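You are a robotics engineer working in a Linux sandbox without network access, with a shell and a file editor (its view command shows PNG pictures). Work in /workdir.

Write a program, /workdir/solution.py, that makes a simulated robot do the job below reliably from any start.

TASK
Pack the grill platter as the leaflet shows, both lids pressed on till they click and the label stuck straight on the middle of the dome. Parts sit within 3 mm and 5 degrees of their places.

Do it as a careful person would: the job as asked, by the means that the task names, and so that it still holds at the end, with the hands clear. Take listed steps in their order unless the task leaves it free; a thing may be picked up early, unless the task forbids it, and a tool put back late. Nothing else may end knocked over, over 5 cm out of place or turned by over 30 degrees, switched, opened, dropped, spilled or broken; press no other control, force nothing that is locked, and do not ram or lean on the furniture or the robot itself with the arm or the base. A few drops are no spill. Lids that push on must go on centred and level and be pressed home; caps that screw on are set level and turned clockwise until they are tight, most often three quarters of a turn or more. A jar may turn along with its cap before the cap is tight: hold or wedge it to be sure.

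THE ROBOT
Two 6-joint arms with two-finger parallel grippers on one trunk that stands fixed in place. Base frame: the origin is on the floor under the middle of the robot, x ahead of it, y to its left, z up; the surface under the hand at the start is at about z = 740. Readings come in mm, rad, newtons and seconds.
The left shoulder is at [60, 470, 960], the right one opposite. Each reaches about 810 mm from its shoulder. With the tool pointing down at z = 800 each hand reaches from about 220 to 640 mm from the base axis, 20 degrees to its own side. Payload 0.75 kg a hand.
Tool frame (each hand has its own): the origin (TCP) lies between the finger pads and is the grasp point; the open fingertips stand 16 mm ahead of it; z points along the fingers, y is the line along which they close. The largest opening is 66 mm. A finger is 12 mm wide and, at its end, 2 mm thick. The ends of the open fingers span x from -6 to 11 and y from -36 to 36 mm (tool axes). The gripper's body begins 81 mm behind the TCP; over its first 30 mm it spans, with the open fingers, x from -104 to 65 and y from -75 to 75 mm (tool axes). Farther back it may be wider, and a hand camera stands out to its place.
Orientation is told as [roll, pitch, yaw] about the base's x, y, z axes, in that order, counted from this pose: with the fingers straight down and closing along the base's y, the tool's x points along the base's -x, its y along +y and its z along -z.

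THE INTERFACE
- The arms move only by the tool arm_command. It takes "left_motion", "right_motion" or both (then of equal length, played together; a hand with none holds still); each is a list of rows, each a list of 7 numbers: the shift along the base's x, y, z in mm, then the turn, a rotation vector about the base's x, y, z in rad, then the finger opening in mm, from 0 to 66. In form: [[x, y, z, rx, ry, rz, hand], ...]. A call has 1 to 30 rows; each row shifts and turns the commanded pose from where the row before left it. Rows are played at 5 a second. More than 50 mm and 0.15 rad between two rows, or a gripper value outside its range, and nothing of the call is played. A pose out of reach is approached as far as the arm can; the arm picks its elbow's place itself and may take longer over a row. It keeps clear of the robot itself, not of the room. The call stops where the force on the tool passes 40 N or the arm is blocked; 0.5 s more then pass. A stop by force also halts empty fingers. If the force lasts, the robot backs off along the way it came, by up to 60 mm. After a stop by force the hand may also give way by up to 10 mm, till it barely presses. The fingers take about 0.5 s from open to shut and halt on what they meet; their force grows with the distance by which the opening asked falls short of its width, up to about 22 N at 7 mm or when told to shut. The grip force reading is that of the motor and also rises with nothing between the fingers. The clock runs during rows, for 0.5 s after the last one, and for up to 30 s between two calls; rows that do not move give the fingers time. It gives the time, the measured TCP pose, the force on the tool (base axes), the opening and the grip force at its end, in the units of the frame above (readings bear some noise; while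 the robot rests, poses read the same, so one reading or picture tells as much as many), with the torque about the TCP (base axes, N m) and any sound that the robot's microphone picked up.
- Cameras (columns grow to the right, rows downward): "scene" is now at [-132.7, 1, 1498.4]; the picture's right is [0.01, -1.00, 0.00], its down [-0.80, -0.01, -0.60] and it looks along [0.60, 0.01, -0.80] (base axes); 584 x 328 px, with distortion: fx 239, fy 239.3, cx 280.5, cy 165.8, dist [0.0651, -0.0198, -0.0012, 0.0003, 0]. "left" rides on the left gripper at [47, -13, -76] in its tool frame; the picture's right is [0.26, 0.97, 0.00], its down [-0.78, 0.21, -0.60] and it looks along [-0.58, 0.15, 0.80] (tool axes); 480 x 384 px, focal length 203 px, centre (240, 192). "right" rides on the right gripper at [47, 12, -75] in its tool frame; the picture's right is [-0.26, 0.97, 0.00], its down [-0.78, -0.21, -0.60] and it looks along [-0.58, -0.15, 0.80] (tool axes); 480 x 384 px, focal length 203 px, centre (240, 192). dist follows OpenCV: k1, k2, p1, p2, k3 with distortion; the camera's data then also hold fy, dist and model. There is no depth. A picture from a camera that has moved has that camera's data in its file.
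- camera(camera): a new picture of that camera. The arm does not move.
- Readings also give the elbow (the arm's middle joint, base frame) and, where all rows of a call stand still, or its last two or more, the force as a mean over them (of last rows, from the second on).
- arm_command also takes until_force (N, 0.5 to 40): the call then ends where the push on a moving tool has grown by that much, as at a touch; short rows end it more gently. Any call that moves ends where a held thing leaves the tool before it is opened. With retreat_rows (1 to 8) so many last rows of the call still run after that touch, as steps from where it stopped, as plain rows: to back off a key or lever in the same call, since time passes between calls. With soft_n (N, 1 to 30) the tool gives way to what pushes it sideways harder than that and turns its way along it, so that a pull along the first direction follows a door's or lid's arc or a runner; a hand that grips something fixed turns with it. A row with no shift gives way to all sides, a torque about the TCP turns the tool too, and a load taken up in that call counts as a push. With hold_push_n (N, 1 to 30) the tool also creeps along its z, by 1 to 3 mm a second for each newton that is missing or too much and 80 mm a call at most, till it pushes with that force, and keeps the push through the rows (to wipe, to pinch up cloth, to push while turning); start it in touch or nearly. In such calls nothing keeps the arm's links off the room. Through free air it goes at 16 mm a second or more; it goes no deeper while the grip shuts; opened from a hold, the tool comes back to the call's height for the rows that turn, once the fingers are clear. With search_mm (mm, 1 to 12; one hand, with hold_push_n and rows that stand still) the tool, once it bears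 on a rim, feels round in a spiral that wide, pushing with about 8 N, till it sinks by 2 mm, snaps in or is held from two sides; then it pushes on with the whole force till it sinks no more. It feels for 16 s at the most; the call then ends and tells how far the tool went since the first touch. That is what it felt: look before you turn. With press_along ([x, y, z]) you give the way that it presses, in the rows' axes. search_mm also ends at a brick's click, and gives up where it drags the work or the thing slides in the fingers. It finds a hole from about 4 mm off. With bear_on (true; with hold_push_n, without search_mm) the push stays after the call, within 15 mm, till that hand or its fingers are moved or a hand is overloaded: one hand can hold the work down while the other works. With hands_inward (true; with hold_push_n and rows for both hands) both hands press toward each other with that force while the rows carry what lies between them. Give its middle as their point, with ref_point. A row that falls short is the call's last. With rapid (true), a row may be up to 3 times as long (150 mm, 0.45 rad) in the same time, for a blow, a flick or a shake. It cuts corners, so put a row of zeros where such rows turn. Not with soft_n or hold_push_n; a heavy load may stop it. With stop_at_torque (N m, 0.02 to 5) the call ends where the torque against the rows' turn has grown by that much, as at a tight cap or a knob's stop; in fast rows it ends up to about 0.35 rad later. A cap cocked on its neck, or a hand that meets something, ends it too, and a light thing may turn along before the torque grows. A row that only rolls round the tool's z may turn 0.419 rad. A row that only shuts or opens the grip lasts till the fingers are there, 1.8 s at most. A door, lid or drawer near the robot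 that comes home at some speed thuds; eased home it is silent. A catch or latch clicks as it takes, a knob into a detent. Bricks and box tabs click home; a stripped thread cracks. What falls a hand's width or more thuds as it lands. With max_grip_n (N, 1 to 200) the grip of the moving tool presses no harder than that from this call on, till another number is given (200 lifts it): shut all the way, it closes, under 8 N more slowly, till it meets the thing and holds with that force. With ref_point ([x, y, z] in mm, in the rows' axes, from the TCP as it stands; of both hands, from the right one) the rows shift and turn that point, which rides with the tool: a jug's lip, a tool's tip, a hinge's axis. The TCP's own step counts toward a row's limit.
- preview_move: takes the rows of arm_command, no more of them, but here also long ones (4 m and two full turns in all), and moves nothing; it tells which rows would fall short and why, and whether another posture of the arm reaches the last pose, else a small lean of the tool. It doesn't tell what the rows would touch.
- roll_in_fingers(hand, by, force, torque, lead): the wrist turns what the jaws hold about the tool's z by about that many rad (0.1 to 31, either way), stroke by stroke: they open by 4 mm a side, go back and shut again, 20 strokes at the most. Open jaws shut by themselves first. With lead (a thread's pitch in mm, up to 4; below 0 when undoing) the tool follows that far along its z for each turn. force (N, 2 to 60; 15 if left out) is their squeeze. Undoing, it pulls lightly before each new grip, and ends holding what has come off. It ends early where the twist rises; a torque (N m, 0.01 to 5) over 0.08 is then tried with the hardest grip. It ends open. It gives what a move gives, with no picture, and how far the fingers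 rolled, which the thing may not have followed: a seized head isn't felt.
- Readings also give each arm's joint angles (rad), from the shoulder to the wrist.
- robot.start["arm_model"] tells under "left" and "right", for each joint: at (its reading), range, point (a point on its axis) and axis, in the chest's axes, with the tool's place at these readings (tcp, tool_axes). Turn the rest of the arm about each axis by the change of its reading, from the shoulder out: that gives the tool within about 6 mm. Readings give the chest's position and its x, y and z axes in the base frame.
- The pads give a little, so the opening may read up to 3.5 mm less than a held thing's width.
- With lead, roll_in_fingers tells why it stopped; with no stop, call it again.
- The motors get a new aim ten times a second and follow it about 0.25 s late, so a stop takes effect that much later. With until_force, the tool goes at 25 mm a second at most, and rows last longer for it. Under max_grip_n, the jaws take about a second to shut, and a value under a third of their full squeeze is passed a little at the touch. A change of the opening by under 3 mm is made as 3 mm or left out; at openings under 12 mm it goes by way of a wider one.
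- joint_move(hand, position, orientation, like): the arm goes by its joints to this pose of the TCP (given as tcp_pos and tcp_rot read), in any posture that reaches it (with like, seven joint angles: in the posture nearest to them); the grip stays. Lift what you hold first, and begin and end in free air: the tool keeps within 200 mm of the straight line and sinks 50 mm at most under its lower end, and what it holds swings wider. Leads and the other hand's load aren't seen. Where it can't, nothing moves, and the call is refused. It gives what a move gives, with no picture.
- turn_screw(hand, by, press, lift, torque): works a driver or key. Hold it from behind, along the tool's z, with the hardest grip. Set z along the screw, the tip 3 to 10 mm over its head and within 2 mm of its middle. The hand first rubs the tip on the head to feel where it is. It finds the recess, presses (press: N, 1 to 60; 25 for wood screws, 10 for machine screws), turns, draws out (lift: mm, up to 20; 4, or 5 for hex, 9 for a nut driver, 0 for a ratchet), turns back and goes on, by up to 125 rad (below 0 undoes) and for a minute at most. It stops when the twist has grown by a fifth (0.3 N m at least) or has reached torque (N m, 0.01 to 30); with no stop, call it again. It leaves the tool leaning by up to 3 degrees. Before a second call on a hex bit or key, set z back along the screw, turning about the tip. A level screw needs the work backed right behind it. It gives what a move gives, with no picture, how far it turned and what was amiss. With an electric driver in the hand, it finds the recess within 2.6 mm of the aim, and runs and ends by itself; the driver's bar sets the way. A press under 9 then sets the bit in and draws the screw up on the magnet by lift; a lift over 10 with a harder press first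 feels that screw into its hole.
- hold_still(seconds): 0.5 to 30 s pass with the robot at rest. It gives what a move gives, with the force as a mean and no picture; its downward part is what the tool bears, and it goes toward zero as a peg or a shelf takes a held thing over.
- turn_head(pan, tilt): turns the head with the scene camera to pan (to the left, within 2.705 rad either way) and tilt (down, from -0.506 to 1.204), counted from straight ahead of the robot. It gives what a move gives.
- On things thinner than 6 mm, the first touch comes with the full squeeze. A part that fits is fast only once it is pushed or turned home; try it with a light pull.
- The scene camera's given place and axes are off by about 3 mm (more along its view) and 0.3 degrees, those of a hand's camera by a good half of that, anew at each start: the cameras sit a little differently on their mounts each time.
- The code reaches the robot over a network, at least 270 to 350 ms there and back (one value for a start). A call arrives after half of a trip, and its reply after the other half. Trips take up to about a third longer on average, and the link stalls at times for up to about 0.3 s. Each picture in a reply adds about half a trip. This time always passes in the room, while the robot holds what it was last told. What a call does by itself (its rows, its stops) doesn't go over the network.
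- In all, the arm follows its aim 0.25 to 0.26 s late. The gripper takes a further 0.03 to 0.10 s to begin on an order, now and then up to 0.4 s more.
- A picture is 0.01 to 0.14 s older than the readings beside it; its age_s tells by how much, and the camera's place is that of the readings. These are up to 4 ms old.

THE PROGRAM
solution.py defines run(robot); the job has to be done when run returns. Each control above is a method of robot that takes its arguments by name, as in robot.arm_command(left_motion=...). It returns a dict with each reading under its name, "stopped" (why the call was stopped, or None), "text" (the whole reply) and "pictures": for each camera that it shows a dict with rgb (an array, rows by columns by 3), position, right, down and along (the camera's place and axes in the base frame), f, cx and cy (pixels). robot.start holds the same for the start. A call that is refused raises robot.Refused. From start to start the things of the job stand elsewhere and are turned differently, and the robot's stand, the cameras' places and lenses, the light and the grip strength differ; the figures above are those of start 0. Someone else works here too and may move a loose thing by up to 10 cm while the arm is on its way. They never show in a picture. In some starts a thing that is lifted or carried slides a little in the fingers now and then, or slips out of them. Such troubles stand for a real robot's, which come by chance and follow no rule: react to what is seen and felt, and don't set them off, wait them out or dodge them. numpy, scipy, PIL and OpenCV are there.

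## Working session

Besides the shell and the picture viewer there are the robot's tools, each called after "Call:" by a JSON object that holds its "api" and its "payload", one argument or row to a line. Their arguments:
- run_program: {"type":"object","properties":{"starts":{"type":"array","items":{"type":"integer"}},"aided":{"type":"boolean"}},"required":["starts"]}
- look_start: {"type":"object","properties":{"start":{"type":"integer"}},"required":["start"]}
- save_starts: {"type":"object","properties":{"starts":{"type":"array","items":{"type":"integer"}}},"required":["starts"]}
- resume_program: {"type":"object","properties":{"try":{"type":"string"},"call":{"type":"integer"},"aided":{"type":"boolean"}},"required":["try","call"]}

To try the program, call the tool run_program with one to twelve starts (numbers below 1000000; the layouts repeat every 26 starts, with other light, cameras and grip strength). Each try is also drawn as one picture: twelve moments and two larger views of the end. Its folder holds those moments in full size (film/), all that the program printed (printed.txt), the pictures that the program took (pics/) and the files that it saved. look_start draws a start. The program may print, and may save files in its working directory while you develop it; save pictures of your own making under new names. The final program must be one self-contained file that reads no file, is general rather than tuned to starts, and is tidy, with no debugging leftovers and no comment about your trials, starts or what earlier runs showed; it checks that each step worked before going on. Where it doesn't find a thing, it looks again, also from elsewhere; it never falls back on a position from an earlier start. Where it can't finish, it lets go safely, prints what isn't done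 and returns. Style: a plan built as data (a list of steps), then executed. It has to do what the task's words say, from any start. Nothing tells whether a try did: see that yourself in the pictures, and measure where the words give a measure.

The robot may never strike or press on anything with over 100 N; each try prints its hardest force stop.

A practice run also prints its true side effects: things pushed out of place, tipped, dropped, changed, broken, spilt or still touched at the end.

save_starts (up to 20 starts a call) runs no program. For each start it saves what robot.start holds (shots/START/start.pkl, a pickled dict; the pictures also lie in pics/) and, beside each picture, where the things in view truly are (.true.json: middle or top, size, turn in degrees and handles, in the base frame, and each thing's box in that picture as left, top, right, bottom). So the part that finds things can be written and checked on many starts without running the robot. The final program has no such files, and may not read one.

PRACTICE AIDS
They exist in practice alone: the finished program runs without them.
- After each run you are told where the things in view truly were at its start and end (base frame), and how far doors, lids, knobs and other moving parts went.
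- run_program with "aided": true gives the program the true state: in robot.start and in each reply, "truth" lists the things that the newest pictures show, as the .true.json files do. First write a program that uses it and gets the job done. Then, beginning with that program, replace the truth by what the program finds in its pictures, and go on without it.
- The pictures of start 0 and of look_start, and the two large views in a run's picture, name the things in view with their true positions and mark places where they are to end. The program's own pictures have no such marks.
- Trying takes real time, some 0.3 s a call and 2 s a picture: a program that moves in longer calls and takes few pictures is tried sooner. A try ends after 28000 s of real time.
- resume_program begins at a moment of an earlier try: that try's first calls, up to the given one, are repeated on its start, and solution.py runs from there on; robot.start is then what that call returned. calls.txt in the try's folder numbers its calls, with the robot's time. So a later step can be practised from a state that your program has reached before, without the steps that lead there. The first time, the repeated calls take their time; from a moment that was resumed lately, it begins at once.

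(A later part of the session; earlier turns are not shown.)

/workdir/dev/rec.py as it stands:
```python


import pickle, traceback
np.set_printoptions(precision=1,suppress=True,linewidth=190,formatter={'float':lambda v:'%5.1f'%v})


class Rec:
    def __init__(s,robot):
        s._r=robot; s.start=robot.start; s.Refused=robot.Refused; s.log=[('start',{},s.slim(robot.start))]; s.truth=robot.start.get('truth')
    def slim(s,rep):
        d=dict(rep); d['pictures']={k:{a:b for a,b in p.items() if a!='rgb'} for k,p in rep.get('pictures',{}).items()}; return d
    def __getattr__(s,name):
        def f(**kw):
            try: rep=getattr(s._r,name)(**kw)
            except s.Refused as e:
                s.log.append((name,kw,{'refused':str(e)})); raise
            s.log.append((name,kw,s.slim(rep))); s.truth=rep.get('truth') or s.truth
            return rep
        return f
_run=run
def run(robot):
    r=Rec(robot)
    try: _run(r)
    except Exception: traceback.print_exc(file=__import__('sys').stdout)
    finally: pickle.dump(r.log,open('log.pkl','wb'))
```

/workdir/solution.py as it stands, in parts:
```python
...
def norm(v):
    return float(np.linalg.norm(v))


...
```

```bash
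cd /workdir; cat src/i_label.py; cat dev/drop.py; cat dev/x.sh dev/build.sh dev/from.sh; cat dev/fl.py | head -80
```

```text
# ---------------------------------------------------------------- the label

def pinch(spot, heading, pitch, flip):
    """The tool's frame in the label's: the fingertips at a spot, one over the other, pointing down by pitch degrees."""
    R = leaning(math.radians(heading), math.radians(90 - pitch)) @ rot_z(flip * math.pi / 2)
    return frame(spot - R @ TIP, R)


def by_corner(heading, back=0, up=0, pitch=0):
    return pinch([32, -24, up] - back * rot_z(math.radians(heading))[:, 0], heading, pitch, 1)


def by_end(back=0, up=0, pitch=0):
    return pinch(np.array([-31 - back, 0, up]), 0, pitch, -1)


def planar(point, yaw):
    return frame((point[0], point[1], 0), rot_z(yaw))


def grasp_of(local):
    """The left tool's frame in the label's, had the label no droop."""
    return planar(apply(inv(local), TIP), yaw_of(inv(local) @ inv(by_end()))) @ by_end(-31)


FOLD = 14.2
PEELING = ((20, 4), (35, 6), (50, 10), (60, 16), (60, 26), (60, 40), (50, 60), (20, 80), (0, 90))
MEETING = frame((470, 0, 930), rot_z(-math.pi / 4) @ rot_x(-0.3) @ rot_y(0.3))
LAYING_PITCH = math.radians(43)
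DABS = [(x, y * k) for x, k in ((0, 1), (28, -1), (-28, 1)) for y in (-23, 0, 23)]


def peeling(start, grasp):
    """The tool's frames that roll the label back from where it lies."""
    return [shifted(start, UP * up) @ hinged((FOLD, 0, 0), rot_y(-math.radians(angle))) @ grasp for angle, up in PEELING]


def best_peel(arm, start):
    """The heading of the pinch and the arm's posture that keep the joints off their ends all through the peeling."""
    ways = []
    for heading in (90, 98, 106, 114):
        grasp = by_corner(heading, 0, 3, 20)
        for posture in arm.chain.postures(start @ by_corner(heading, 66, 40, 20)):
            path = [posture]
            for T in [start @ grasp] + peeling(start, grasp):
                path.append(None if path[-1] is None else arm.chain.solve(T, path[-1]))
            if path[-1] is not None:
                leeway = min(0.18, *(min(arm.chain.leeway(q).min(), abs(q[4]) - 0.2) for q in path))
                ways.append((heading / 1000 + abs(posture[3]) / 10000 - leeway, heading, posture))
    if not ways:
        raise Trouble("the label is out of reach")
    return min(ways, key=lambda way: way[0])[1:]


def peel_label(world):
    """Pinches the label's free corner with the right hand and rolls it off the feeder."""
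    arm, label, feeder = world.right, world.the("label"), world.the("feeder")
    world.rest(world.left)
    arm.opening = 20
    label.unsettle(RESTING * 3)
    if not world.look_at(arm, label.place, 170).agrees(label):
        raise lose(feeder, "doesn't show its label")
    heading, posture = best_peel(arm, level(label.pose))
    before, corner = by_corner(heading, 31, 3, 20), by_corner(heading, 0, 3, 20)
    world.travel(arm, level(label.pose) @ by_corner(heading, 66, 40, 20), posture=posture)
    if world.look(arm).denies(label):
        raise lose(feeder, "isn't where it should be")
    arm.line_to(level(label.pose) @ before, pace=15)
    world.look(arm, NARROW)
    start = level(label.pose)
    arm.settle_at(start @ before, TIP, within=2, height=2)
    arm.line_to(start @ corner, pace=8)
    arm.settle_at(start @ corner, TIP)
    arm.grip(0, 200, rows=3)
    grasp = inv(start) @ arm.pose
    label.origin, arm.held = start, label
    label.put(inv(by_corner(heading)), [3, 2, 3, 0.15, 0.1, 0.15], arm)
    for T in peeling(start, grasp):
        arm.line_to(T, pace=8)


def pass_label(world):
    """Passes the label to the left hand, which takes it by the end that it will lay it with."""
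    giver, taker, label = world.right, world.left, world.the("label")
    world.travel(giver, MEETING @ inv(label.local), pace=30)
    taker.opening = 30
    world.travel(taker, label.pose @ by_end(70, 60, 35))
    if not world.look(taker, WIDEST).agrees(label, share=0.4):
        raise Trouble("the label isn't in the right hand")
    taker.line_to(label.pose @ by_end(35, 10, 20), pace=15)
    world.look(taker, NARROW)
    taker.line_to(label.pose @ by_end(0, 0, 10), pace=8)
    taker.settle_at(label.pose @ by_end(0, 0, 10), TIP, within=1.5)
    taker.grip(0, 200, rows=3)
    away = label.pose[:3, :3] @ [50, -50, 0]
    pinched = inv(grasp_of(inv(taker.pose) @ label.pose))
    giver.held, taker.held = None, label
    label.put(pinched, [3, 2, 3, 0.15, 0.1, 0.15], taker)
    giver.grip(24, rows=2)
    giver.line_to(shifted(giver.pose, away), pace=8)
    taker.line_to(MEETING @ inv(pinched))
    if not world.look_at(giver, label.place, 170, WIDEST).agrees(label, share=0.4):
        raise Trouble("the label isn't in the left hand")
    seen = inv(grasp_of(label.local))
    slid = np.linalg.norm(apply(seen, label.body) - apply(pinched, label.body), axis=1).max() > 5
    label.put(seen if slid else pinched, [1, 1, 1, 0.1, 0.02, 0.1], taker)


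def lay_label(world):
    """Lets the label's free end down on the dome, slides it to the middle, and presses its fold on."""
    arm, label, dome = world.left, world.the("label"), world.the("dome")
    grasp, mend = grasp_of(label.local), np.eye(4)

    def goal():
        return dome.pose @ frame(UP * DOME_TOP)

    def tool_at(height):
        """The tool's frame with the fold so high over the dome, and the label's far edge kept in its place."""
        free = 42.5 + FOLD
        ahead = free - math.sqrt(free ** 2 - min(height, 42) ** 2)
        return goal() @ mend @ frame((ahead, 0, height)) @ hinged((-FOLD, 0, 0), rot_y(LAYING_PITCH)) @ grasp

    def lies_off(height):
        """Looks how the label's far end lies; gives how far it is off, and the mend that would set that right."""
        arm.settle_at(tool_at(height), middle, within=0.8, height=2, stiffness=80)
        world.unsettle_tray(1.0)
        label.put(goal() @ hinged((42.5, 0, 0), rot_y(height / 70)), [4, 4, 0.3, 0.005, 0.08, 0.06],
                  about=apply(goal(), (42.5, 0, 0)))
        if not world.look(world.right).agrees(label, share=0.4):
            raise Trouble("the label doesn't lie on the dome")
        world.look(arm, NARROW)
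        seen = inv(goal()) @ label.pose
        off = planar(apply(seen, (42.5, 0, 0)), yaw_of(seen)) @ frame((-42.5, 0, 0))
        lag = inv(goal()) @ arm.pose @ inv(tool_at(height)) @ goal()
        lag = planar(apply(lag, (0, 0, 0)), yaw_of(lag))
        return max(norm(off[:2, 3]), abs(yaw_of(off)) * 45), inv(off) @ lag @ mend

    middle = apply(inv(tool_at(5)), goal()[:3, 3])
    world.right.opening = 66
    world.rest(world.right)
    world.travel(arm, tool_at(75), pace=30)
    world.face(world.right, apply(goal(), (20, 0, 0)), 200)
    world.unsettle_tray(2.0)
    expect(world, world.right, dome)
    world.look(arm)
    arm.settle_at(tool_at(50), middle, within=1.5, height=3, stiffness=80)
    label.flat_from = FOLD
    for tolerance in (1.7, 2.0, 2.3, math.inf):
        arm.line_to(*[tool_at(height) for height in (42, 34, 26, 18)], pace=8)
        for _ in range(3):
            off, mend = lies_off(18)
            if off < 1.2:
                break
        for height in (18, 13, 9):
            arm.settle_at(tool_at(height), middle, within=0.8, height=2, stiffness=80)
        off, mended = lies_off(5)
        if off < tolerance:
            break
        arm.line_to(*[tool_at(height) for height in (18, 26, 34, 42, 54)], pace=8)
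        mend = mended
    T = arm.pose
    for force in (0.5, 2, 4):
        arm.press(shifted(T, -5 * UP), apply(inv(grasp), (-FOLD, 0, 0)), force)
    T = shifted(arm.pose, 4 * UP)
    arm.drive([arm.q])
    arm.held, arm.opening, label.flat_from = None, 12, -math.inf
    label.put(goal(), [2, 2, 0.3, 0.005, 0.005, 0.03])
    arm.ease_to(T, TIP)
    back = shifted(T, goal()[:3, :3] @ [-16, 0, 1])
    arm.line_to(back, back @ frame((0, 0, -25)), pace=5)
    world.rise(arm, 50)


def leave_label(world, arm):
    """Lets go of the label low over the bare table on the arm's own side."""
    spot = frame((380, 420 * arm.chain.side, TABLE + 20))
    world.travel(arm, spot @ pinch(np.zeros(3), 0, 50, -arm.chain.side), room=10)
    arm.held = None
    arm.grip(40, rows=2)
    arm.line_to(arm.pose @ frame((0, 0, -70)), pace=10)


def stick_label(world):
    label = world.the("label")
    if label.origin is None:
        peel_label(world)
    if world.right.held:
        pass_label(world)
    lay_label(world)


def smooth_label(world):
    """Dabs the label down all over."""
    dome = world.the("dome")
    arm, touch = come_over(world, dome)
    for x, y in DABS:
        T = level(dome.pose) @ frame((x, y, 0)) @ touch
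        arm.line_to(shifted(T, 7 * UP), pace=12)
        arm.press(T, TIP, 4)
        world.rise(arm, 10)
    world.rise(arm, 60)


def check_label(world):
    """Measures from both sides how the label lies on the dome."""
    label, dome = world.the("label"), world.the("dome")
    label.put(dome.pose @ frame(UP * DOME_TOP), [3, 3, 0.3, 0.005, 0.005, 0.05])
    for arm in world.arms:
        world.rest(world.other(arm))
        arm.opening = 66
        if not world.look_at(arm, label.place, 200).agrees(label, share=0.45):
            raise Trouble("the label doesn't show in the middle of the dome")
    seen = inv(dome.pose) @ label.pose
    print(f"The label is {norm(seen[:2, 3]):.1f} mm and {abs(math.degrees(yaw_of(seen))):.1f} degrees off its place.")

def _drops():
    g=globals(); S=dict(rng=None,todo=dict(DROP),armed=None)
    def rng(w):
        if S['rng'] is None: S['rng']=np.random.default_rng(int(abs(w.link.robot.start['left_tcp_pos'][0]*10))+SEED)
        return S['rng']
    carry0=carry
    def carry1(w,a,goal):
        k=a.held.kind
        if S['todo'].get(k,0)>0:
            S['todo'][k]-=1
            if S['todo'][k]==0: S['armed']=rng(w).uniform(0,.9); S['w']=w
        carry0(w,a,goal)
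    g['carry']=carry1
    send0=Arm.send
    def send(a,rows,**o):
        if S['armed'] is None or not a.held: return send0(a,rows,**o)
        j=int(S['armed']*min(len(rows)-4,26)); S['armed']=None
        R=[[float(v) for v in r]+[0.0 if i<j else min(66.,a.gap+12)] for i,r in enumerate(rows[:j+4])]
        a.link.call('arm_command',**{a.name+'_motion':R}); a.link.call('arm_command',**{a.name+'_motion':[[0]*7]*3}); a.link.picture('scene'); a.read(); a.forget_aim()
        say(len(a.link.robot.log)-1,'DROPPED',a.held.kind,'row',j,'of',len(rows),err(S['w'],a.held)); return 'the held thing left the tool'
    Arm.send=send
    place0=place
    def place1(w,a,goal):
        if a.held.kind=='sausage' and OFFS and len([t for t in w.contents() if t.kind=='sausage'])<len(OFFS):
            d=rng(w).choice([-1,1])*OFFS.pop(); return place0(w,a,lambda: goal()@frame((d,0,0)))
        return place0(w,a,goal)
    g['place']=place1
    nudge0=nudge
    def nudge1(w,s,goal):
        def o(): return apply(inv(goal()),s.place)[:2]
        b=o(); n=len(w.link.robot.log); nudge0(w,s,goal); say(n,'NUDGE',goal()[:2,3],b,'->',o(),len(w.link.robot.log)-n,'calls',err(w,s),'| tray',err(w,w.the('tray'))[:20])
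    g['nudge']=nudge1
    del PLAN[LAST:]
#!/bin/bash
# x.sh exp [state.pkl]
cd /workdir; cat dev/w1.py dev/trace.py $1 > /tmp/e.py
[ -n "$2" ] && python3 -c "import zlib,base64;print('BLOB=%r'%base64.b64encode(zlib.compress(open('$2','rb').read())))" >> /tmp/e.py
dev/build.sh dev /tmp/e.py
#!/bin/bash
# build.sh            final program
# build.sh dev [exp]  with the recorder (and an experiment's run)
cd /workdir
cat src/[a-z]_*.py > solution.py
if [ -n "$1" ]; then [ -n "$2" ] && cat $2 >> solution.py; cat dev/rec.py >> solution.py; fi
python3 -m py_compile solution.py && wc -l solution.py
#!/bin/bash
# from.sh state.pkl k0 [k1] [tries]
cd /workdir; (cat dev/from.py; echo "K0,K1,TRIES=$2,${3:-99},${4:-1}") > /tmp/f.py; dev/x.sh /tmp/f.py $1
python3 -c "import pickle;print('at',pickle.load(open('$1','rb')).get('at'))"
# library: re-fit recorded looks with the current source
import sys,os
exec(open('/workdir/dev/off.py').read()); exec(open('/workdir/dev/w1.py').read())
class Run:
    def __init__(s,name):
        s.dir=name if '/' in name else sorted(glob.glob('/workdir/runs/%s*'%name))[0]; s.log=pickle.load(open(s.dir+'/log.pkl','rb')); s.fits={}
        files=sorted(glob.glob(s.dir+'/pics/*.png')); n={c:[f for f in files if f.endswith(c+'.png')] for c in('scene','left','right')}; s.pics={}
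        for i,(nm,kw,rep) in list(enumerate(s.log))[::-1]:
            for c in rep.get('pictures',{}):
                if n[c]: s.pics[i,c]=n[c].pop()
        if os.path.exists(s.dir+'/fits.pkl'):
            f=open(s.dir+'/fits.pkl','rb')
            while True:
                try: a,sp,d=pickle.load(f)
                except EOFError: break
                s.fits.setdefault(d['at'],[]).append((a,sp,d))
    def picture(s,i,c): return dict(s.log[i][2]['pictures'][c],rgb=cv2.imread(s.pics[i,c])[...,::-1].copy())
    def truth(s,i): return {(KN.get(t['name'],t['name']),k):t for k,t in enumerate(s.log[i][2].get('truth') or [])}
    def setup(s,i,k=-1):
        import copy
        a,sp,d=s.fits[i][k]; w=restore(FakeRobot(s.log[0][2]),copy.deepcopy(d)); arm=getattr(w,a)
        for t in w.things: t.body=KINDS[t.kind][0]
        w.link.picture=lambda c:s.picture(i,c)
        for e in w.arms: e.read=lambda:None
        return w,arm,w.view_from(arm),sp
def overlay(f,sc=1.5,mp=None,crop=None,text='',things=None):
    v=f.view; im=(255*np.clip(v.rgb[...,::-1]/255.,0,1)**.8).astype(np.uint8)
    if mp: m=v.maps[mp]; im=np.repeat((255*(m-m.min())/(m.max()-m.min())).astype(np.uint8)[...,None],3,2)
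    im=cv2.resize(im,None,fx=sc,fy=sc,interpolation=cv2.INTER_CUBIC)
    def dot(uv,c):
        for u in ((uv+.5)*sc-.5):
            if 0<=u[0]<im.shape[1]-2 and 0<=u[1]<im.shape[0]-2: im[int(u[1]+.5):int(u[1]+.5)+1+(sc>2),int(u[0]+.5):int(u[0]+.5)+1+(sc>2)]=c
    for t in things or f.things:
        for g in thing_edges(v,t,2): uv,d=v.project(g[1]); dot(uv[d>15],(0,255,255))
        for local,n,px,sh,_ in f.measure(t,2)[0]: dot(px,(255,0,255))
    im=im[::-1,::-1].copy()
    if crop: x,y,w,h=[int(c*sc) for c in crop]; im=im[y:y+h,x:x+w].copy()
    cv2.putText(im,text,(3,14),0,.5,(0,255,255)); return im
```

```bash
cd /workdir; dev/build.sh; cp solution.py dev/final_v1.py; cat dev/score.py; cat dev/trace.py | head -60
```

```text
2246 solution.py
# score.py run.. : errors of the last known truth of aided runs;  score.py - : paste "truly, at the end" lines
import sys,glob,pickle,re,numpy as np
def rz(a): a=np.radians(a); return np.array([[np.cos(a),-np.sin(a)],[np.sin(a),np.cos(a)]])
def wrap(a,p): return (a+p/2)%p-p/2
P={'plain patty':[(-104,70),(-104,-70),(104,0)],'cheese-topped patty':[(-104,0),(104,70),(104,-70)],'beef sausage':[(0,y) for y in(86.5,50.7,-50.7,-86.5)],'butter cup':[(0,0)],'cup lid':[(0,0)],'clear dome lid':[(0,0)],'platter label':[(0,0)]}
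def score(T):
    tr=[t for t in T if t[0]=='platter tray']
    if not tr: return 'no tray'
    _,c,yaw=tr[0]; out=[]; bad=[]
    for k,ps in P.items():
        s=[]
        for n,p,y in T:
            if n!=k: continue
            l=rz(-yaw)@(np.array(p[:2])-c[:2]); d=min(np.linalg.norm(l-q) for q in ps); a=wrap(y-yaw,90 if 'patty' in k else 360 if 'label' in k else 180)
            if 'cup' in k: a=0
            s.append('%.1f/%d'%(d,round(a))+('' if k in('plain patty','cheese-topped patty','beef sausage') else '@%d'%p[2]))
            if d>3 or (abs(a)>5 and k!='plain patty'): bad.append(k.split()[-1])
        out.append(k.split()[0][:3]+('' if 'patty' in k else k.split()[-1][:3])+' '+' '.join(s))
    return ' | '.join(out)+'  BAD %s'%bad*bool(bad)
if sys.argv[1]=='-':
    for line in sys.stdin:
        T=[(m[0].strip(),np.array(eval(m[1])),float(m[2])) for m in re.findall(r'(?:: |; )([a-z\- ]+) middle (\[[^\]]*\]), turned (-?[\d.]+)',line)]
        if T: print(score(T))
else:
  for a in sys.argv[1:]:
    for r in sorted(glob.glob('/workdir/runs/%s*'%a)):
        log=pickle.load(open(r+'/log.pkl','rb')); tr=[e[2]['truth'] for e in log if e[2].get('truth')]
        if tr: print(r.split('/')[-1],score([(t['name'],np.array(t['centre']),t['yaw']) for t in tr[-1]]))


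_ff=open('fits.pkl','wb')
_tf=open('trace.txt','w',1)
def say(*a): print(*a,file=_tf)
def _trace():
    print=say
    g=globals()
    def n(w): return len(w.link.robot.log)-1
    fit0=World.fit_to
    def fit_to(w,a,*A,**K):
        pickle.dump((a.name,A[1],save(w,None)),_ff); _ff.flush()
        b=a.pose; f=fit0(w,a,*A,**K); d=gap_between(b,a.pose)
        out='%d look %s'%(n(w),a.name[0]); out+=' %s %s'%(d[:3],np.degrees(d[3:]))
        out+=' '+' '.join('%s%d/%d'%(t.kind[:3],*f.support[t]) for t in f.support if t and f.support[t][1]>=10 and (t is a.held or t.kind in('tray','dome','label','cup lid') or f.support[t][0]<.6*f.support[t][1]))
        l=w.all('label')
        if l and l[0].origin is not None and l[0].holder is None:
            o=inv(w.the('dome').pose)@l[0].pose; t={KN.get(t['name']):t for t in w.link.robot.truth or []}
            out+=' LABEL %s %.1f tilt %.0f'%(apply(o,(42.5,0,0))[:2]-42.5*rot_z(yaw_of(o))[:2,0],np.degrees(yaw_of(o)),np.degrees(tilt_of(o)))+' '.join(str([t[k]['centre'],t[k]['yaw'],t[k]['foot_top_z'][1]]) for k in('label','dome') if k in t)
        print(' ',out); return f
    World.fit_to=fit_to
    ease0=Arm.ease_to
    def ease(a,T,point=(0,0,0),*A,**K):
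        m=a.miss(T,point); ease0(a,T,point,*A,**K); print('   ',len(a.link.robot.log)-1,'ease',m,'->',a.miss(T,point),'%.1fdeg'%np.degrees(norm(gap_between(a.pose,T)[3:])))
    Arm.ease_to=ease
    press0=Arm.press
    def press(a,T,point,f):
        r=press0(a,T,point,f); print('   ',len(a.link.robot.log)-1,'press',f,'miss',a.miss(T,point),'F',a.reading('contact_force'),'clicks',a.link.clicks,r or ''); return r
    Arm.press=press
    def err(w,th):
        c=[t for t in (w.link.robot.truth or []) if KN.get(t['name'],t['name'])==th.kind]
        if not c: return ''
        t=min(c,key=lambda t:norm(np.array(t['centre'])-th.place)); return 'truth %s z%s yaw %.0f tilt %s'%(np.array(t['centre'][:2])-th.place[:2],t['foot_top_z'],t['yaw'],t['tilt'])
    g['err']=err
    pick0=pick
    def pick1(w,a,th,G):
        T=th.pose@G; print(n(w),'PICK',a.name,th.kind,th.place,'tilt %.0f'%np.degrees(tilt_of(T)),'stretch %.3f'%a.chain.stretch(T)); pick0(w,a,th,G)
        d=gap_between(inv(G),th.local); print('   held gap %.1f'%a.gap,d[:3],np.degrees(d[3:]),err(w,th))
    g['pick']=pick1
    drag0=drag
    def drag1(w,a,th,T,s):
        p=th.place; print(n(w),'DRAG',a.name,p,s,'tilt %.0f'%np.degrees(tilt_of(T))); drag0(w,a,th,T,s); print('   went',th.place-p,err(w,th))
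    g['drag']=drag1
    place0=place
    def place1(w,a,goal):
        th=a.held; place0(w,a,goal); print(n(w),'SET',th.kind,'off',th.place-goal()[:3,3],err(w,th),'| tray',err(w,w.the('tray'))[:20])
    g['place']=place1
    settle0=World.settle
    def settle(w,th,m,yaw,eye):
        settle0(w,th,m,yaw,eye); print('  ',n(w),'found',th.kind,th.place,'%.0f'%np.degrees(yaw),err(w,th))
    World.settle=settle
    t0=Trouble.__init__
    def t1(s,*a): t0(s,*a); print('TROUBLE',*a)
    Trouble.__init__=t1
    at0=attempt
    def at1(w,name,*A,**K):
        k=[i for i,s in enumerate(PLAN) if s[0]==name and (A[0] is not pack or s[3]==A[2])][0]; save(w,'state%02d.pkl'%k)
        print(n(w),'STEP',k,name,'t',w.link.readings['t']); return at0(w,name,*A,**K)
    g['attempt']=at1
    for nm in('peel_label','pass_label','lay_label','press_home'):
```

Call:
{"api": "run_program", "payload": {
  "starts": [100,101,102,103,104,105,106,107,108,109]
}}

```text
start 100: the program ran to its end; ended at 1209 s after 478 calls; force stops 0; side effects: none; picture: runs/043_start100/film.png
truly, at the start (base frame, mm): platter tray middle [493.0, 201.0, 753.0], turned -90.0 degrees; plain patty middle [290.0, -24.0, 757.0], turned -89.0 degrees; cheese-topped patty middle [380.0, -23.0, 758.0], turned -89.0 degrees; plain patty middle [291.0, -109.0, 757.0], turned -89.0 degrees; cheese-topped patty middle [381.0, -108.0, 758.0], turned -89.0 degrees; plain patty middle [292.0, -194.0, 757.0], turned -89.0 degrees; cheese-topped patty middle [382.0, -193.0, 758.0], turned -89.0 degrees; beef sausage middle [283.0, 279.0, 759.0], turned -92.0 degrees; beef sausage middle [277.0, 140.0, 759.0], turned -92.0 degrees; beef sausage middle [333.0, 277.0, 759.0], turned -92.0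 degrees; beef sausage middle [327.0, 137.0, 759.0], turned -92.0 degrees; butter cup middle [512.0, -39.0, 756.0], turned -65.0 degrees; platter label middle [583.0, -183.0, 815.0], turned -69.0 degrees; cup lid middle [609.0, -27.0, 745.0], turned -97.0 degrees; clear dome lid middle [459.0, 543.0, 771.0], turned -14.0 degrees; sausage board middle [305.0, 208.0, 744.0], turned -92.0 degrees
truly, at the end (base frame, mm): platter tray middle [490.0, 198.0, 753.0], turned -90.0 degrees; plain patty middle [561.0, 302.0, 753.0], turned 90.0 degrees; cheese-topped patty middle [490.0, 304.0, 754.0], turned -90.0 degrees; plain patty middle [420.0, 302.0, 753.0], turned 90.0 degrees; cheese-topped patty middle [560.0, 94.0, 754.0], turned -89.0 degrees; plain patty middle [491.0, 94.0, 753.0], turned -89.0 degrees; cheese-topped patty middle [419.0, 95.0, 754.0], turned 0.0 degrees; beef sausage middle [576.0, 198.0, 755.0], turned -90.0 degrees; beef sausage middle [540.0, 198.0, 755.0], turned -90.0 degrees; beef sausage middle [403.0, 198.0, 755.0], turned -90.0 degrees; beef sausage middle [439.0, 198.0, 755.0], turned -90.0 degrees; platter label middle [489.0, 199.0, 803.0], turned -90.0 degrees; cup lid middle [490.0, 198.0, 774.0], turned -123.0 degrees; clear dome lid middle [490.0, 198.0, 789.0], turned -90.0 degrees; sausage board middle [305.0, 208.0, 744.0], turned -92.0 degrees
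Trying to pack a cheese patty: the cheese patty isn't where it should be
The label is 0.7 mm and 0.2 degrees off its place.
The platter is packed.

start 101: the program ran to its end; ended at 1407 s after 558 calls; force stops 0; side effects: none; picture: runs/043_start101/film.png
truly, at the start (base frame, mm): platter tray middle [516.0, 201.0, 753.0], turned -94.0 degrees; plain patty middle [303.0, -47.0, 757.0], turned -93.0 degrees; cheese-topped patty middle [393.0, -51.0, 758.0], turned -93.0 degrees; plain patty middle [299.0, -132.0, 757.0], turned -93.0 degrees; cheese-topped patty middle [389.0, -136.0, 758.0], turned -93.0 degrees; plain patty middle [295.0, -217.0, 757.0], turned -93.0 degrees; cheese-topped patty middle [385.0, -221.0, 758.0], turned -93.0 degrees; beef sausage middle [277.0, 286.0, 759.0], turned -88.0 degrees; beef sausage middle [282.0, 146.0, 759.0], turned -88.0 degrees; beef sausage middle [327.0, 288.0, 759.0], turned -88.0 degrees; beef sausage middle [332.0, 148.0, 759.0], turned -88.0 degrees; butter cup middle [511.0, -16.0, 756.0], turned -82.0 degrees; platter label middle [557.0, -146.0, 815.0], turned -90.0 degrees; cup lid middle [621.0, -29.0, 745.0], turned -124.0 degrees; clear dome lid middle [539.0, 554.0, 771.0], turned -8.0 degrees; patty board middle [344.0, -134.0, 744.0], turned -93.0 degrees
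truly, at the end (base frame, mm): platter tray middle [517.0, 202.0, 753.0], turned -94.0 degrees; plain patty middle [594.0, 300.0, 753.0], turned -94.0 degrees; cheese-topped patty middle [523.0, 306.0, 754.0], turned -93.0 degrees; plain patty middle [453.0, 310.0, 753.0], turned 85.0 degrees; cheese-topped patty middle [579.0, 94.0, 754.0], turned -94.0 degrees; plain patty middle [510.0, 97.0, 753.0], turned -93.0 degrees; cheese-topped patty middle [439.0, 102.0, 754.0], turned -2.0 degrees; beef sausage middle [602.0, 196.0, 755.0], turned -94.0 degrees; beef sausage middle [567.0, 198.0, 755.0], turned -94.0 degrees; beef sausage middle [431.0, 207.0, 755.0], turned -93.0 degrees; beef sausage middle [464.0, 204.0, 755.0], turned -92.0 degrees; platter label middle [516.0, 201.0, 803.0], turned -94.0 degrees; cup lid middle [516.0, 202.0, 774.0], turned -142.0 degrees; clear dome lid middle [517.0, 202.0, 789.0], turned -94.0 degrees; sausage board middle [304.0, 217.0, 744.0], turned -88.0 degrees
Trying to pack a plain patty: the plain patty isn't where it should be
Trying to close the butter cup: the left arm was stopped: stopped in row 5 (left hand): the held thing left the tool; the commanded pose is now the measured one
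Trying to close the butter cup: the left arm was stopped: stopped in row 8 (left hand): the held thing left the tool; the commanded pose is now the measured one
The label is 0.3 mm and 0.1 degrees off its place.
The platter is packed.

start 102: the program ran to its end; ended at 1170 s after 478 calls; force stops 0; side effects: none; picture: runs/043_start102/film.png
truly, at the start (base frame, mm): platter tray middle [497.0, 205.0, 753.0], turned -89.0 degrees; plain patty middle [288.0, -56.0, 757.0], turned -87.0 degrees; cheese-topped patty middle [378.0, -51.0, 758.0], turned -87.0 degrees; plain patty middle [293.0, -141.0, 757.0], turned -87.0 degrees; cheese-topped patty middle [383.0, -136.0, 758.0], turned -87.0 degrees; plain patty middle [297.0, -226.0, 757.0], turned -87.0 degrees; cheese-topped patty middle [387.0, -221.0, 758.0], turned -87.0 degrees; beef sausage middle [278.0, 282.0, 759.0], turned -95.0 degrees; beef sausage middle [267.0, 143.0, 759.0], turned -95.0 degrees; beef sausage middle [328.0, 278.0, 759.0], turned -95.0 degrees; beef sausage middle [317.0, 139.0, 759.0], turned -95.0 degrees; butter cup middle [509.0, -5.0, 756.0], turned -111.0 degrees; platter label middle [582.0, -151.0, 815.0], turned -86.0 degrees; cup lid middle [515.0, -89.0, 745.0], turned -107.0 degrees; clear dome lid middle [411.0, 540.0, 771.0], turned -5.0 degrees; sausage board middle [298.0, 211.0, 744.0], turned -95.0 degrees
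truly, at the end (base frame, mm): platter tray middle [497.0, 204.0, 753.0], turned -89.0 degrees; plain patty middle [565.0, 310.0, 753.0], turned 91.0 degrees; cheese-topped patty middle [494.0, 309.0, 754.0], turned -89.0 degrees; plain patty middle [425.0, 307.0, 753.0], turned 90.0 degrees; cheese-topped patty middle [568.0, 102.0, 754.0], turned -89.0 degrees; plain patty middle [499.0, 100.0, 753.0], turned 93.0 degrees; cheese-topped patty middle [428.0, 98.0, 754.0], turned 2.0 degrees; beef sausage middle [582.0, 205.0, 755.0], turned -89.0 degrees; beef sausage middle [547.0, 204.0, 755.0], turned -89.0 degrees; beef sausage middle [410.0, 203.0, 755.0], turned -89.0 degrees; beef sausage middle [446.0, 203.0, 755.0], turned -89.0 degrees; platter label middle [497.0, 204.0, 803.0], turned -89.0 degrees; cup lid middle [496.0, 204.0, 774.0], turned -107.0 degrees; clear dome lid middle [497.0, 204.0, 789.0], turned -89.0 degrees; sausage board middle [298.0, 211.0, 744.0], turned -95.0 degrees
The label is 1.0 mm and 0.0 degrees off its place.
The platter is packed.

start 103: the program ran to its end; ended at 1241 s after 514 calls; force stops 0; side effects: none; picture: runs/043_start103/film.png
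truly, at the start (base frame, mm): platter tray middle [504.0, 202.0, 753.0], turned -92.0 degrees; plain patty middle [312.0, -49.0, 757.0], turned -91.0 degrees; cheese-topped patty middle [402.0, -51.0, 758.0], turned -91.0 degrees; plain patty middle [310.0, -134.0, 757.0], turned -91.0 degrees; cheese-topped patty middle [400.0, -136.0, 758.0], turned -91.0 degrees; plain patty middle [308.0, -219.0, 757.0], turned -91.0 degrees; cheese-topped patty middle [398.0, -221.0, 758.0], turned -91.0 degrees; beef sausage middle [278.0, 277.0, 759.0], turned -89.0 degrees; beef sausage middle [279.0, 137.0, 759.0], turned -89.0 degrees; beef sausage middle [328.0, 277.0, 759.0], turned -89.0 degrees; beef sausage middle [329.0, 137.0, 759.0], turned -89.0 degrees; butter cup middle [508.0, -10.0, 756.0], turned -97.0 degrees; platter label middle [583.0, -137.0, 815.0], turned -118.0 degrees; cup lid middle [581.0, -8.0, 745.0], turned -89.0 degrees; clear dome lid middle [432.0, 557.0, 771.0], turned 12.0 degrees; patty board middle [355.0, -135.0, 744.0], turned -91.0 degrees
truly, at the end (base frame, mm): platter tray middle [505.0, 199.0, 753.0], turned -92.0 degrees; plain patty middle [578.0, 302.0, 753.0], turned 87.0 degrees; cheese-topped patty middle [508.0, 305.0, 754.0], turned -90.0 degrees; plain patty middle [436.0, 306.0, 753.0], turned 88.0 degrees; cheese-topped patty middle [570.0, 94.0, 754.0], turned -92.0 degrees; plain patty middle [500.0, 96.0, 753.0], turned 88.0 degrees; cheese-topped patty middle [431.0, 97.0, 754.0], turned -1.0 degrees; beef sausage middle [591.0, 196.0, 755.0], turned -92.0 degrees; beef sausage middle [556.0, 199.0, 755.0], turned -92.0 degrees; beef sausage middle [418.0, 201.0, 755.0], turned -92.0 degrees; beef sausage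 middle [454.0, 200.0, 755.0], turned -92.0 degrees; platter label middle [504.0, 200.0, 803.0], turned -91.0 degrees; cup lid middle [505.0, 199.0, 774.0], turned -101.0 degrees; clear dome lid middle [505.0, 199.0, 789.0], turned 88.0 degrees; sausage board middle [304.0, 207.0, 744.0], turned -89.0 degrees
The label is 0.8 mm and 0.3 degrees off its place.
The platter is packed.

start 104: the program ran to its end; ended at 1238 s after 497 calls; force stops 0; side effects: none; picture: runs/043_start104/film.png
truly, at the start (base frame, mm): platter tray middle [523.0, 217.0, 753.0], turned -88.0 degrees; plain patty middle [299.0, -54.0, 757.0], turned -88.0 degrees; cheese-topped patty middle [389.0, -51.0, 758.0], turned -88.0 degrees; plain patty middle [302.0, -139.0, 757.0], turned -88.0 degrees; cheese-topped patty middle [392.0, -136.0, 758.0], turned -88.0 degrees; plain patty middle [305.0, -224.0, 757.0], turned -88.0 degrees; cheese-topped patty middle [394.0, -221.0, 758.0], turned -88.0 degrees; beef sausage middle [282.0, 247.0, 759.0], turned -94.0 degrees; beef sausage middle [273.0, 107.0, 759.0], turned -94.0 degrees; beef sausage middle [331.0, 244.0, 759.0], turned -94.0 degrees; beef sausage middle [323.0, 104.0, 759.0], turned -94.0 degrees; butter cup middle [517.0, -30.0, 756.0], turned -73.0 degrees; platter label middle [540.0, -171.0, 815.0], turned -73.0 degrees; cup lid middle [606.0, -3.0, 745.0], turned -76.0 degrees; clear dome lid middle [491.0, 563.0, 771.0], turned 1.0 degrees; patty board middle [347.0, -137.0, 744.0], turned -88.0 degrees
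truly, at the end (base frame, mm): platter tray middle [524.0, 217.0, 753.0], turned -88.0 degrees; plain patty middle [591.0, 322.0, 753.0], turned -88.0 degrees; cheese-topped patty middle [520.0, 321.0, 754.0], turned -88.0 degrees; plain patty middle [451.0, 319.0, 753.0], turned 92.0 degrees; cheese-topped patty middle [598.0, 115.0, 754.0], turned -88.0 degrees; plain patty middle [527.0, 112.0, 753.0], turned 91.0 degrees; cheese-topped patty middle [457.0, 112.0, 754.0], turned 92.0 degrees; beef sausage middle [609.0, 219.0, 755.0], turned -88.0 degrees; beef sausage middle [574.0, 218.0, 755.0], turned -88.0 degrees; beef sausage middle [438.0, 214.0, 755.0], turned -88.0 degrees; beef sausage middle [473.0, 216.0, 755.0], turned -89.0 degrees; platter label middle [524.0, 218.0, 803.0], turned -88.0 degrees; cup lid middle [523.0, 217.0, 774.0], turned -85.0 degrees; clear dome lid middle [524.0, 217.0, 789.0], turned -88.0 degrees; sausage board middle [302.0, 176.0, 744.0], turned -94.0 degrees
The label is 0.8 mm and 0.0 degrees off its place.
The platter is packed.

start 105: the program ran to its end; ended at 1316 s after 532 calls; force stops 0; side effects: none; picture: runs/043_start105/film.png
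truly, at the start (base frame, mm): platter tray middle [514.0, 201.0, 753.0], turned -90.0 degrees; plain patty middle [313.0, -83.0, 757.0], turned -92.0 degrees; cheese-topped patty middle [403.0, -87.0, 758.0], turned -92.0 degrees; plain patty middle [310.0, -168.0, 757.0], turned -92.0 degrees; cheese-topped patty middle [400.0, -172.0, 758.0], turned -92.0 degrees; plain patty middle [306.0, -253.0, 757.0], turned -92.0 degrees; cheese-topped patty middle [396.0, -257.0, 758.0], turned -92.0 degrees; beef sausage middle [267.0, 219.0, 759.0], turned -86.0 degrees; beef sausage middle [277.0, 80.0, 759.0], turned -86.0 degrees; beef sausage middle [317.0, 223.0, 759.0], turned -86.0 degrees; beef sausage middle [327.0, 83.0, 759.0], turned -86.0 degrees; butter cup middle [516.0, -17.0, 756.0], turned -109.0 degrees; platter label middle [666.0, -174.0, 815.0], turned -103.0 degrees; cup lid middle [604.0, -26.0, 745.0], turned -72.0 degrees; clear dome lid middle [469.0, 549.0, 771.0], turned 7.0 degrees; patty board middle [355.0, -170.0, 744.0], turned -92.0 degrees
truly, at the end (base frame, mm): platter tray middle [514.0, 202.0, 753.0], turned -90.0 degrees; plain patty middle [584.0, 306.0, 753.0], turned -91.0 degrees; cheese-topped patty middle [512.0, 307.0, 754.0], turned -90.0 degrees; plain patty middle [443.0, 305.0, 753.0], turned 90.0 degrees; cheese-topped patty middle [585.0, 99.0, 754.0], turned 90.0 degrees; plain patty middle [515.0, 98.0, 753.0], turned 89.0 degrees; cheese-topped patty middle [444.0, 97.0, 754.0], turned 1.0 degrees; beef sausage middle [601.0, 202.0, 755.0], turned -90.0 degrees; beef sausage middle [564.0, 203.0, 755.0], turned -89.0 degrees; beef sausage middle [427.0, 202.0, 755.0], turned -89.0 degrees; beef sausage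 middle [463.0, 202.0, 755.0], turned -90.0 degrees; platter label middle [514.0, 203.0, 803.0], turned -89.0 degrees; cup lid middle [513.0, 203.0, 774.0], turned -89.0 degrees; clear dome lid middle [514.0, 202.0, 789.0], turned 90.0 degrees; patty board middle [355.0, -170.0, 744.0], turned -92.0 degrees; sausage board middle [297.0, 151.0, 744.0], turned -86.0 degrees
The label is 1.1 mm and 0.4 degrees off its place.
The platter is packed.

start 106: the program ran to its end; ended at 1265 s after 510 calls; force stops 0; side effects: none; picture: runs/043_start106/film.png
truly, at the start (base frame, mm): platter tray middle [504.0, 217.0, 753.0], turned -87.0 degrees; plain patty middle [316.0, -80.0, 757.0], turned -98.0 degrees; cheese-topped patty middle [405.0, -93.0, 758.0], turned -98.0 degrees; plain patty middle [304.0, -164.0, 757.0], turned -98.0 degrees; cheese-topped patty middle [393.0, -178.0, 758.0], turned -98.0 degrees; plain patty middle [291.0, -248.0, 757.0], turned -98.0 degrees; cheese-topped patty middle [380.0, -262.0, 758.0], turned -98.0 degrees; beef sausage middle [271.0, 304.0, 759.0], turned -87.0 degrees; beef sausage middle [277.0, 164.0, 759.0], turned -87.0 degrees; beef sausage middle [321.0, 306.0, 759.0], turned -87.0 degrees; beef sausage middle [327.0, 166.0, 759.0], turned -87.0 degrees; butter cup middle [517.0, -72.0, 756.0], turned -85.0 degrees; platter label middle [550.0, -200.0, 815.0], turned -102.0 degrees; cup lid middle [588.0, 1.0, 745.0], turned -96.0 degrees; clear dome lid middle [453.0, 578.0, 771.0], turned -2.0 degrees; sausage board middle [299.0, 235.0, 744.0], turned -87.0 degrees
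truly, at the end (base frame, mm): platter tray middle [504.0, 217.0, 753.0], turned -87.0 degrees; plain patty middle [567.0, 325.0, 753.0], turned -87.0 degrees; cheese-topped patty middle [498.0, 322.0, 754.0], turned -87.0 degrees; plain patty middle [429.0, 316.0, 753.0], turned 93.0 degrees; cheese-topped patty middle [578.0, 117.0, 754.0], turned 94.0 degrees; plain patty middle [509.0, 113.0, 753.0], turned 94.0 degrees; cheese-topped patty middle [439.0, 108.0, 754.0], turned -177.0 degrees; beef sausage middle [589.0, 221.0, 755.0], turned -87.0 degrees; beef sausage middle [554.0, 220.0, 755.0], turned -87.0 degrees; beef sausage middle [417.0, 212.0, 755.0], turned -87.0 degrees; beef sausage middle [454.0, 214.0, 755.0], turned -87.0 degrees; platter label middle [505.0, 218.0, 803.0], turned -87.0 degrees; cup lid middle [504.0, 217.0, 774.0], turned -105.0 degrees; clear dome lid middle [504.0, 217.0, 789.0], turned -87.0 degrees; sausage board middle [299.0, 235.0, 744.0], turned -87.0 degrees; patty board middle [348.0, -171.0, 744.0], turned -98.0 degrees
The label is 1.0 mm and 0.1 degrees off its place.
The platter is packed.

start 107: the program ran to its end; ended at 1389 s after 534 calls; force stops 0; side effects: none; picture: runs/043_start107/film.png
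truly, at the start (base frame, mm): platter tray middle [541.0, 189.0, 753.0], turned -92.0 degrees; plain patty middle [339.0, -58.0, 757.0], turned -86.0 degrees; cheese-topped patty middle [429.0, -52.0, 758.0], turned -86.0 degrees; plain patty middle [345.0, -143.0, 757.0], turned -86.0 degrees; cheese-topped patty middle [435.0, -137.0, 758.0], turned -86.0 degrees; plain patty middle [351.0, -228.0, 757.0], turned -86.0 degrees; cheese-topped patty middle [441.0, -222.0, 758.0], turned -86.0 degrees; beef sausage middle [322.0, 308.0, 759.0], turned -94.0 degrees; beef sausage middle [312.0, 168.0, 759.0], turned -94.0 degrees; beef sausage middle [372.0, 304.0, 759.0], turned -94.0 degrees; beef sausage middle [362.0, 165.0, 759.0], turned -94.0 degrees; butter cup middle [540.0, -30.0, 756.0], turned -94.0 degrees; platter label middle [607.0, -144.0, 815.0], turned -103.0 degrees; cup lid middle [614.0, -35.0, 745.0], turned -90.0 degrees; clear dome lid middle [470.0, 532.0, 771.0], turned -1.0 degrees; patty board middle [390.0, -140.0, 744.0], turned -86.0 degrees
truly, at the end (base frame, mm): platter tray middle [540.0, 187.0, 753.0], turned -92.0 degrees; plain patty middle [612.0, 289.0, 753.0], turned -92.0 degrees; cheese-topped patty middle [543.0, 290.0, 754.0], turned -92.0 degrees; plain patty middle [473.0, 294.0, 753.0], turned 87.0 degrees; cheese-topped patty middle [608.0, 80.0, 754.0], turned -91.0 degrees; plain patty middle [537.0, 82.0, 753.0], turned -90.0 degrees; cheese-topped patty middle [466.0, 85.0, 754.0], turned 0.0 degrees; beef sausage middle [626.0, 185.0, 755.0], turned -91.0 degrees; beef sausage middle [591.0, 185.0, 755.0], turned -92.0 degrees; beef sausage middle [453.0, 188.0, 755.0], turned -91.0 degrees; beef sausage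 middle [489.0, 188.0, 755.0], turned -92.0 degrees; platter label middle [539.0, 186.0, 803.0], turned -91.0 degrees; cup lid middle [540.0, 187.0, 774.0], turned -98.0 degrees; clear dome lid middle [540.0, 187.0, 789.0], turned -92.0 degrees; sausage board middle [342.0, 236.0, 744.0], turned -94.0 degrees
Trying to pack a plain patty: the plain patty didn't come between the fingers
Trying to pack a plain patty: the plain patty isn't where it should be
The label is 1.2 mm and 0.5 degrees off its place.
The platter is packed.

start 108: the program ran to its end; ended at 1256 s after 523 calls; force stops 0; side effects: none; picture: runs/043_start108/film.png
truly, at the start (base frame, mm): platter tray middle [499.0, 105.0, 753.0], turned -86.0 degrees; plain patty middle [307.0, -180.0, 757.0], turned -87.0 degrees; cheese-topped patty middle [397.0, -175.0, 758.0], turned -87.0 degrees; plain patty middle [311.0, -265.0, 757.0], turned -87.0 degrees; cheese-topped patty middle [401.0, -260.0, 758.0], turned -87.0 degrees; plain patty middle [315.0, -350.0, 757.0], turned -87.0 degrees; cheese-topped patty middle [405.0, -345.0, 758.0], turned -87.0 degrees; beef sausage middle [279.0, 146.0, 759.0], turned -92.0 degrees; beef sausage middle [275.0, 6.0, 759.0], turned -92.0 degrees; beef sausage middle [329.0, 145.0, 759.0], turned -92.0 degrees; beef sausage middle [325.0, 5.0, 759.0], turned -92.0 degrees; butter cup middle [519.0, -141.0, 756.0], turned -85.0 degrees; platter label middle [696.0, -208.0, 815.0], turned -96.0 degrees; cup lid middle [616.0, -127.0, 745.0], turned -67.0 degrees; clear dome lid middle [424.0, 466.0, 771.0], turned -2.0 degrees; sausage board middle [302.0, 75.0, 744.0], turned -92.0 degrees
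truly, at the end (base frame, mm): platter tray middle [497.0, 105.0, 753.0], turned -86.0 degrees; plain patty middle [561.0, 214.0, 753.0], turned -84.0 degrees; cheese-topped patty middle [490.0, 210.0, 754.0], turned -86.0 degrees; plain patty middle [420.0, 205.0, 753.0], turned -88.0 degrees; cheese-topped patty middle [573.0, 5.0, 754.0], turned 5.0 degrees; plain patty middle [505.0, 3.0, 753.0], turned 97.0 degrees; cheese-topped patty middle [432.0, -3.0, 754.0], turned -86.0 degrees; beef sausage middle [584.0, 110.0, 755.0], turned -86.0 degrees; beef sausage middle [548.0, 108.0, 755.0], turned -86.0 degrees; beef sausage middle [411.0, 99.0, 755.0], turned -86.0 degrees; beef sausage middle [447.0, 102.0, 755.0], turned -86.0 degrees; butter cup middle [497.0, 106.0, 760.0], turned -100.0 degrees; platter label middle [498.0, 105.0, 803.0], turned -85.0 degrees; cup lid middle [497.0, 106.0, 774.0], turned -12.0 degrees; clear dome lid middle [497.0, 105.0, 789.0], turned -86.0 degrees; patty board middle [356.0, -263.0, 744.0], turned -87.0 degrees
The label is 1.2 mm and 0.7 degrees off its place.
The platter is packed.

start 109: the program ran to its end; ended at 1378 s after 576 calls; force stops 0; side effects: none; picture: runs/043_start109/film.png
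truly, at the start (base frame, mm): platter tray middle [521.0, 183.0, 753.0], turned -88.0 degrees; plain patty middle [288.0, -64.0, 757.0], turned -85.0 degrees; cheese-topped patty middle [378.0, -57.0, 758.0], turned -85.0 degrees; plain patty middle [295.0, -149.0, 757.0], turned -85.0 degrees; cheese-topped patty middle [385.0, -142.0, 758.0], turned -85.0 degrees; plain patty middle [302.0, -234.0, 757.0], turned -85.0 degrees; cheese-topped patty middle [392.0, -226.0, 758.0], turned -85.0 degrees; beef sausage middle [279.0, 278.0, 759.0], turned -91.0 degrees; beef sausage middle [277.0, 138.0, 759.0], turned -91.0 degrees; beef sausage middle [329.0, 277.0, 759.0], turned -91.0 degrees; beef sausage middle [327.0, 137.0, 759.0], turned -91.0 degrees; butter cup middle [505.0, -42.0, 756.0], turned -99.0 degrees; platter label middle [667.0, -144.0, 815.0], turned -86.0 degrees; cup lid middle [600.0, -32.0, 745.0], turned -105.0 degrees; clear dome lid middle [439.0, 558.0, 771.0], turned -2.0 degrees; sausage board middle [303.0, 207.0, 744.0], turned -91.0 degrees
truly, at the end (base frame, mm): platter tray middle [504.0, 193.0, 753.0], turned -90.0 degrees; plain patty middle [575.0, 297.0, 753.0], turned 89.0 degrees; cheese-topped patty middle [504.0, 297.0, 754.0], turned -89.0 degrees; plain patty middle [433.0, 297.0, 753.0], turned 89.0 degrees; cheese-topped patty middle [575.0, 89.0, 754.0], turned -89.0 degrees; plain patty middle [506.0, 88.0, 753.0], turned 90.0 degrees; cheese-topped patty middle [434.0, 88.0, 754.0], turned 1.0 degrees; beef sausage middle [589.0, 193.0, 755.0], turned -89.0 degrees; beef sausage middle [555.0, 192.0, 755.0], turned -90.0 degrees; beef sausage middle [418.0, 191.0, 755.0], turned -89.0 degrees; beef sausage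 middle [454.0, 193.0, 755.0], turned -90.0 degrees; platter label middle [503.0, 192.0, 803.0], turned -89.0 degrees; cup lid middle [503.0, 193.0, 774.0], turned -121.0 degrees; clear dome lid middle [504.0, 193.0, 789.0], turned -90.0 degrees; sausage board middle [303.0, 207.0, 744.0], turned -91.0 degrees
Trying to pack a plain patty: the plain patty didn't come between the fingers
The label is 1.0 mm and 0.3 degrees off its place.
The platter is packed.
```

```bash
cd /workdir; ls runs/043_start109 | head; cmp solution.py dev/final_v1.py && echo same
cat > /tmp/s.py <<'E'
import numpy as np
def rz(a): a=np.radians(a); return np.array([[np.cos(a),-np.sin(a)],[np.sin(a),np.cos(a)]])
D={100:((490,198,-90),[561,302,490,304,420,302,560,94,491,94,419,95,576,198,540,198,403,198,439,198,489,199,490,198]),
101:((517,202,-94),[594,300,523,306,453,310,579,94,510,97,439,102,602,196,567,198,431,207,464,204,516,201,516,202]),
102:((497,204,-89),[565,310,494,309,425,307,568,102,499,100,428,98,582,205,547,204,410,203,446,203,497,204,496,204]),
103:((505,199,-92),[578,302,508,305,436,306,570,94,500,96,431,97,591,196,556,199,418,201,454,200,504,200,505,199]),
104:((524,217,-88),[591,322,520,321,451,319,598,115,527,112,457,112,609,219,574,218,438,214,473,216,524,218,523,217]),
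105:((514,202,-90),[584,306,512,307,443,305,585,99,515,98,444,97,601,202,564,203,427,202,463,202,514,203,513,203]),
106:((504,217,-87),[567,325,498,322,429,316,578,117,509,113,439,108,589,221,554,220,417,212,454,214,505,218,504,217]),
107:((540,187,-92),[612,289,543,290,473,294,608,80,537,82,466,85,626,185,591,185,453,188,489,188,539,186,540,187]),
108:((497,105,-86),[561,214,490,210,420,205,573,5,505,3,432,-3,584,110,548,108,411,99,447,102,498,105,497,106]),
109:((504,193,-90),[575,297,504,297,433,297,575,89,506,88,434,88,589,193,555,192,418,191,454,193,503,192,503,193])}
P=np.array([(-104,70),(-104,0),(-104,-70),(104,70),(104,0),(104,-70),(0,86.5),(0,50.7),(0,-86.5),(0,-50.7),(0,0),(0,0)])
for k,(t,v) in D.items():
    L=(np.reshape(v,(-1,2))-t[:2])@rz(t[2]); print(k,np.round(np.linalg.norm(L-P,axis=1),1))
E
python3 /tmp/s.py
```

```text
calls.txt
film
film.png
pics
printed.txt
solution.py
same
100 [1.  2.  0.  0.  1.  1.4 0.5 0.7 0.5 0.3 1.4 0. ]
101 [0.9 1.3 1.6 0.9 1.3 1.5 1.3 0.7 1.1 2.9 1.4 1. ]
102 [0.8 1.6 0.3 1.1 0.2 1.1 1.6 1.1 0.7 0.3 0.  1. ]
103 [1.6 2.2 2.7 1.9 1.7 0.7 0.4 1.8 1.2 0.8 1.4 0. ]
104 [1.5 0.4 0.8 0.7 1.2 1.5 1.8 1.  0.4 0.8 1.  1. ]
105 [0.  2.2 1.4 1.4 1.  1.  0.5 1.2 0.5 0.3 1.  1.4]
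106 [1.5 1.3 1.2 1.4 0.5 1.6 1.5 0.7 0.8 0.7 1.4 0. ]
107 [1.7 1.1 0.9 1.8 1.2 0.7 1.1 0.4 2.1 0.8 1.4 0. ]
108 [1.5 1.3 1.1 1.6 1.9 2.5 1.3 0.7 0.3 0.8 1.  1. ]
109 [1.  0.  1.  1.  2.2 1.  1.5 1.  2.1 0.7 1.4 1. ]
```

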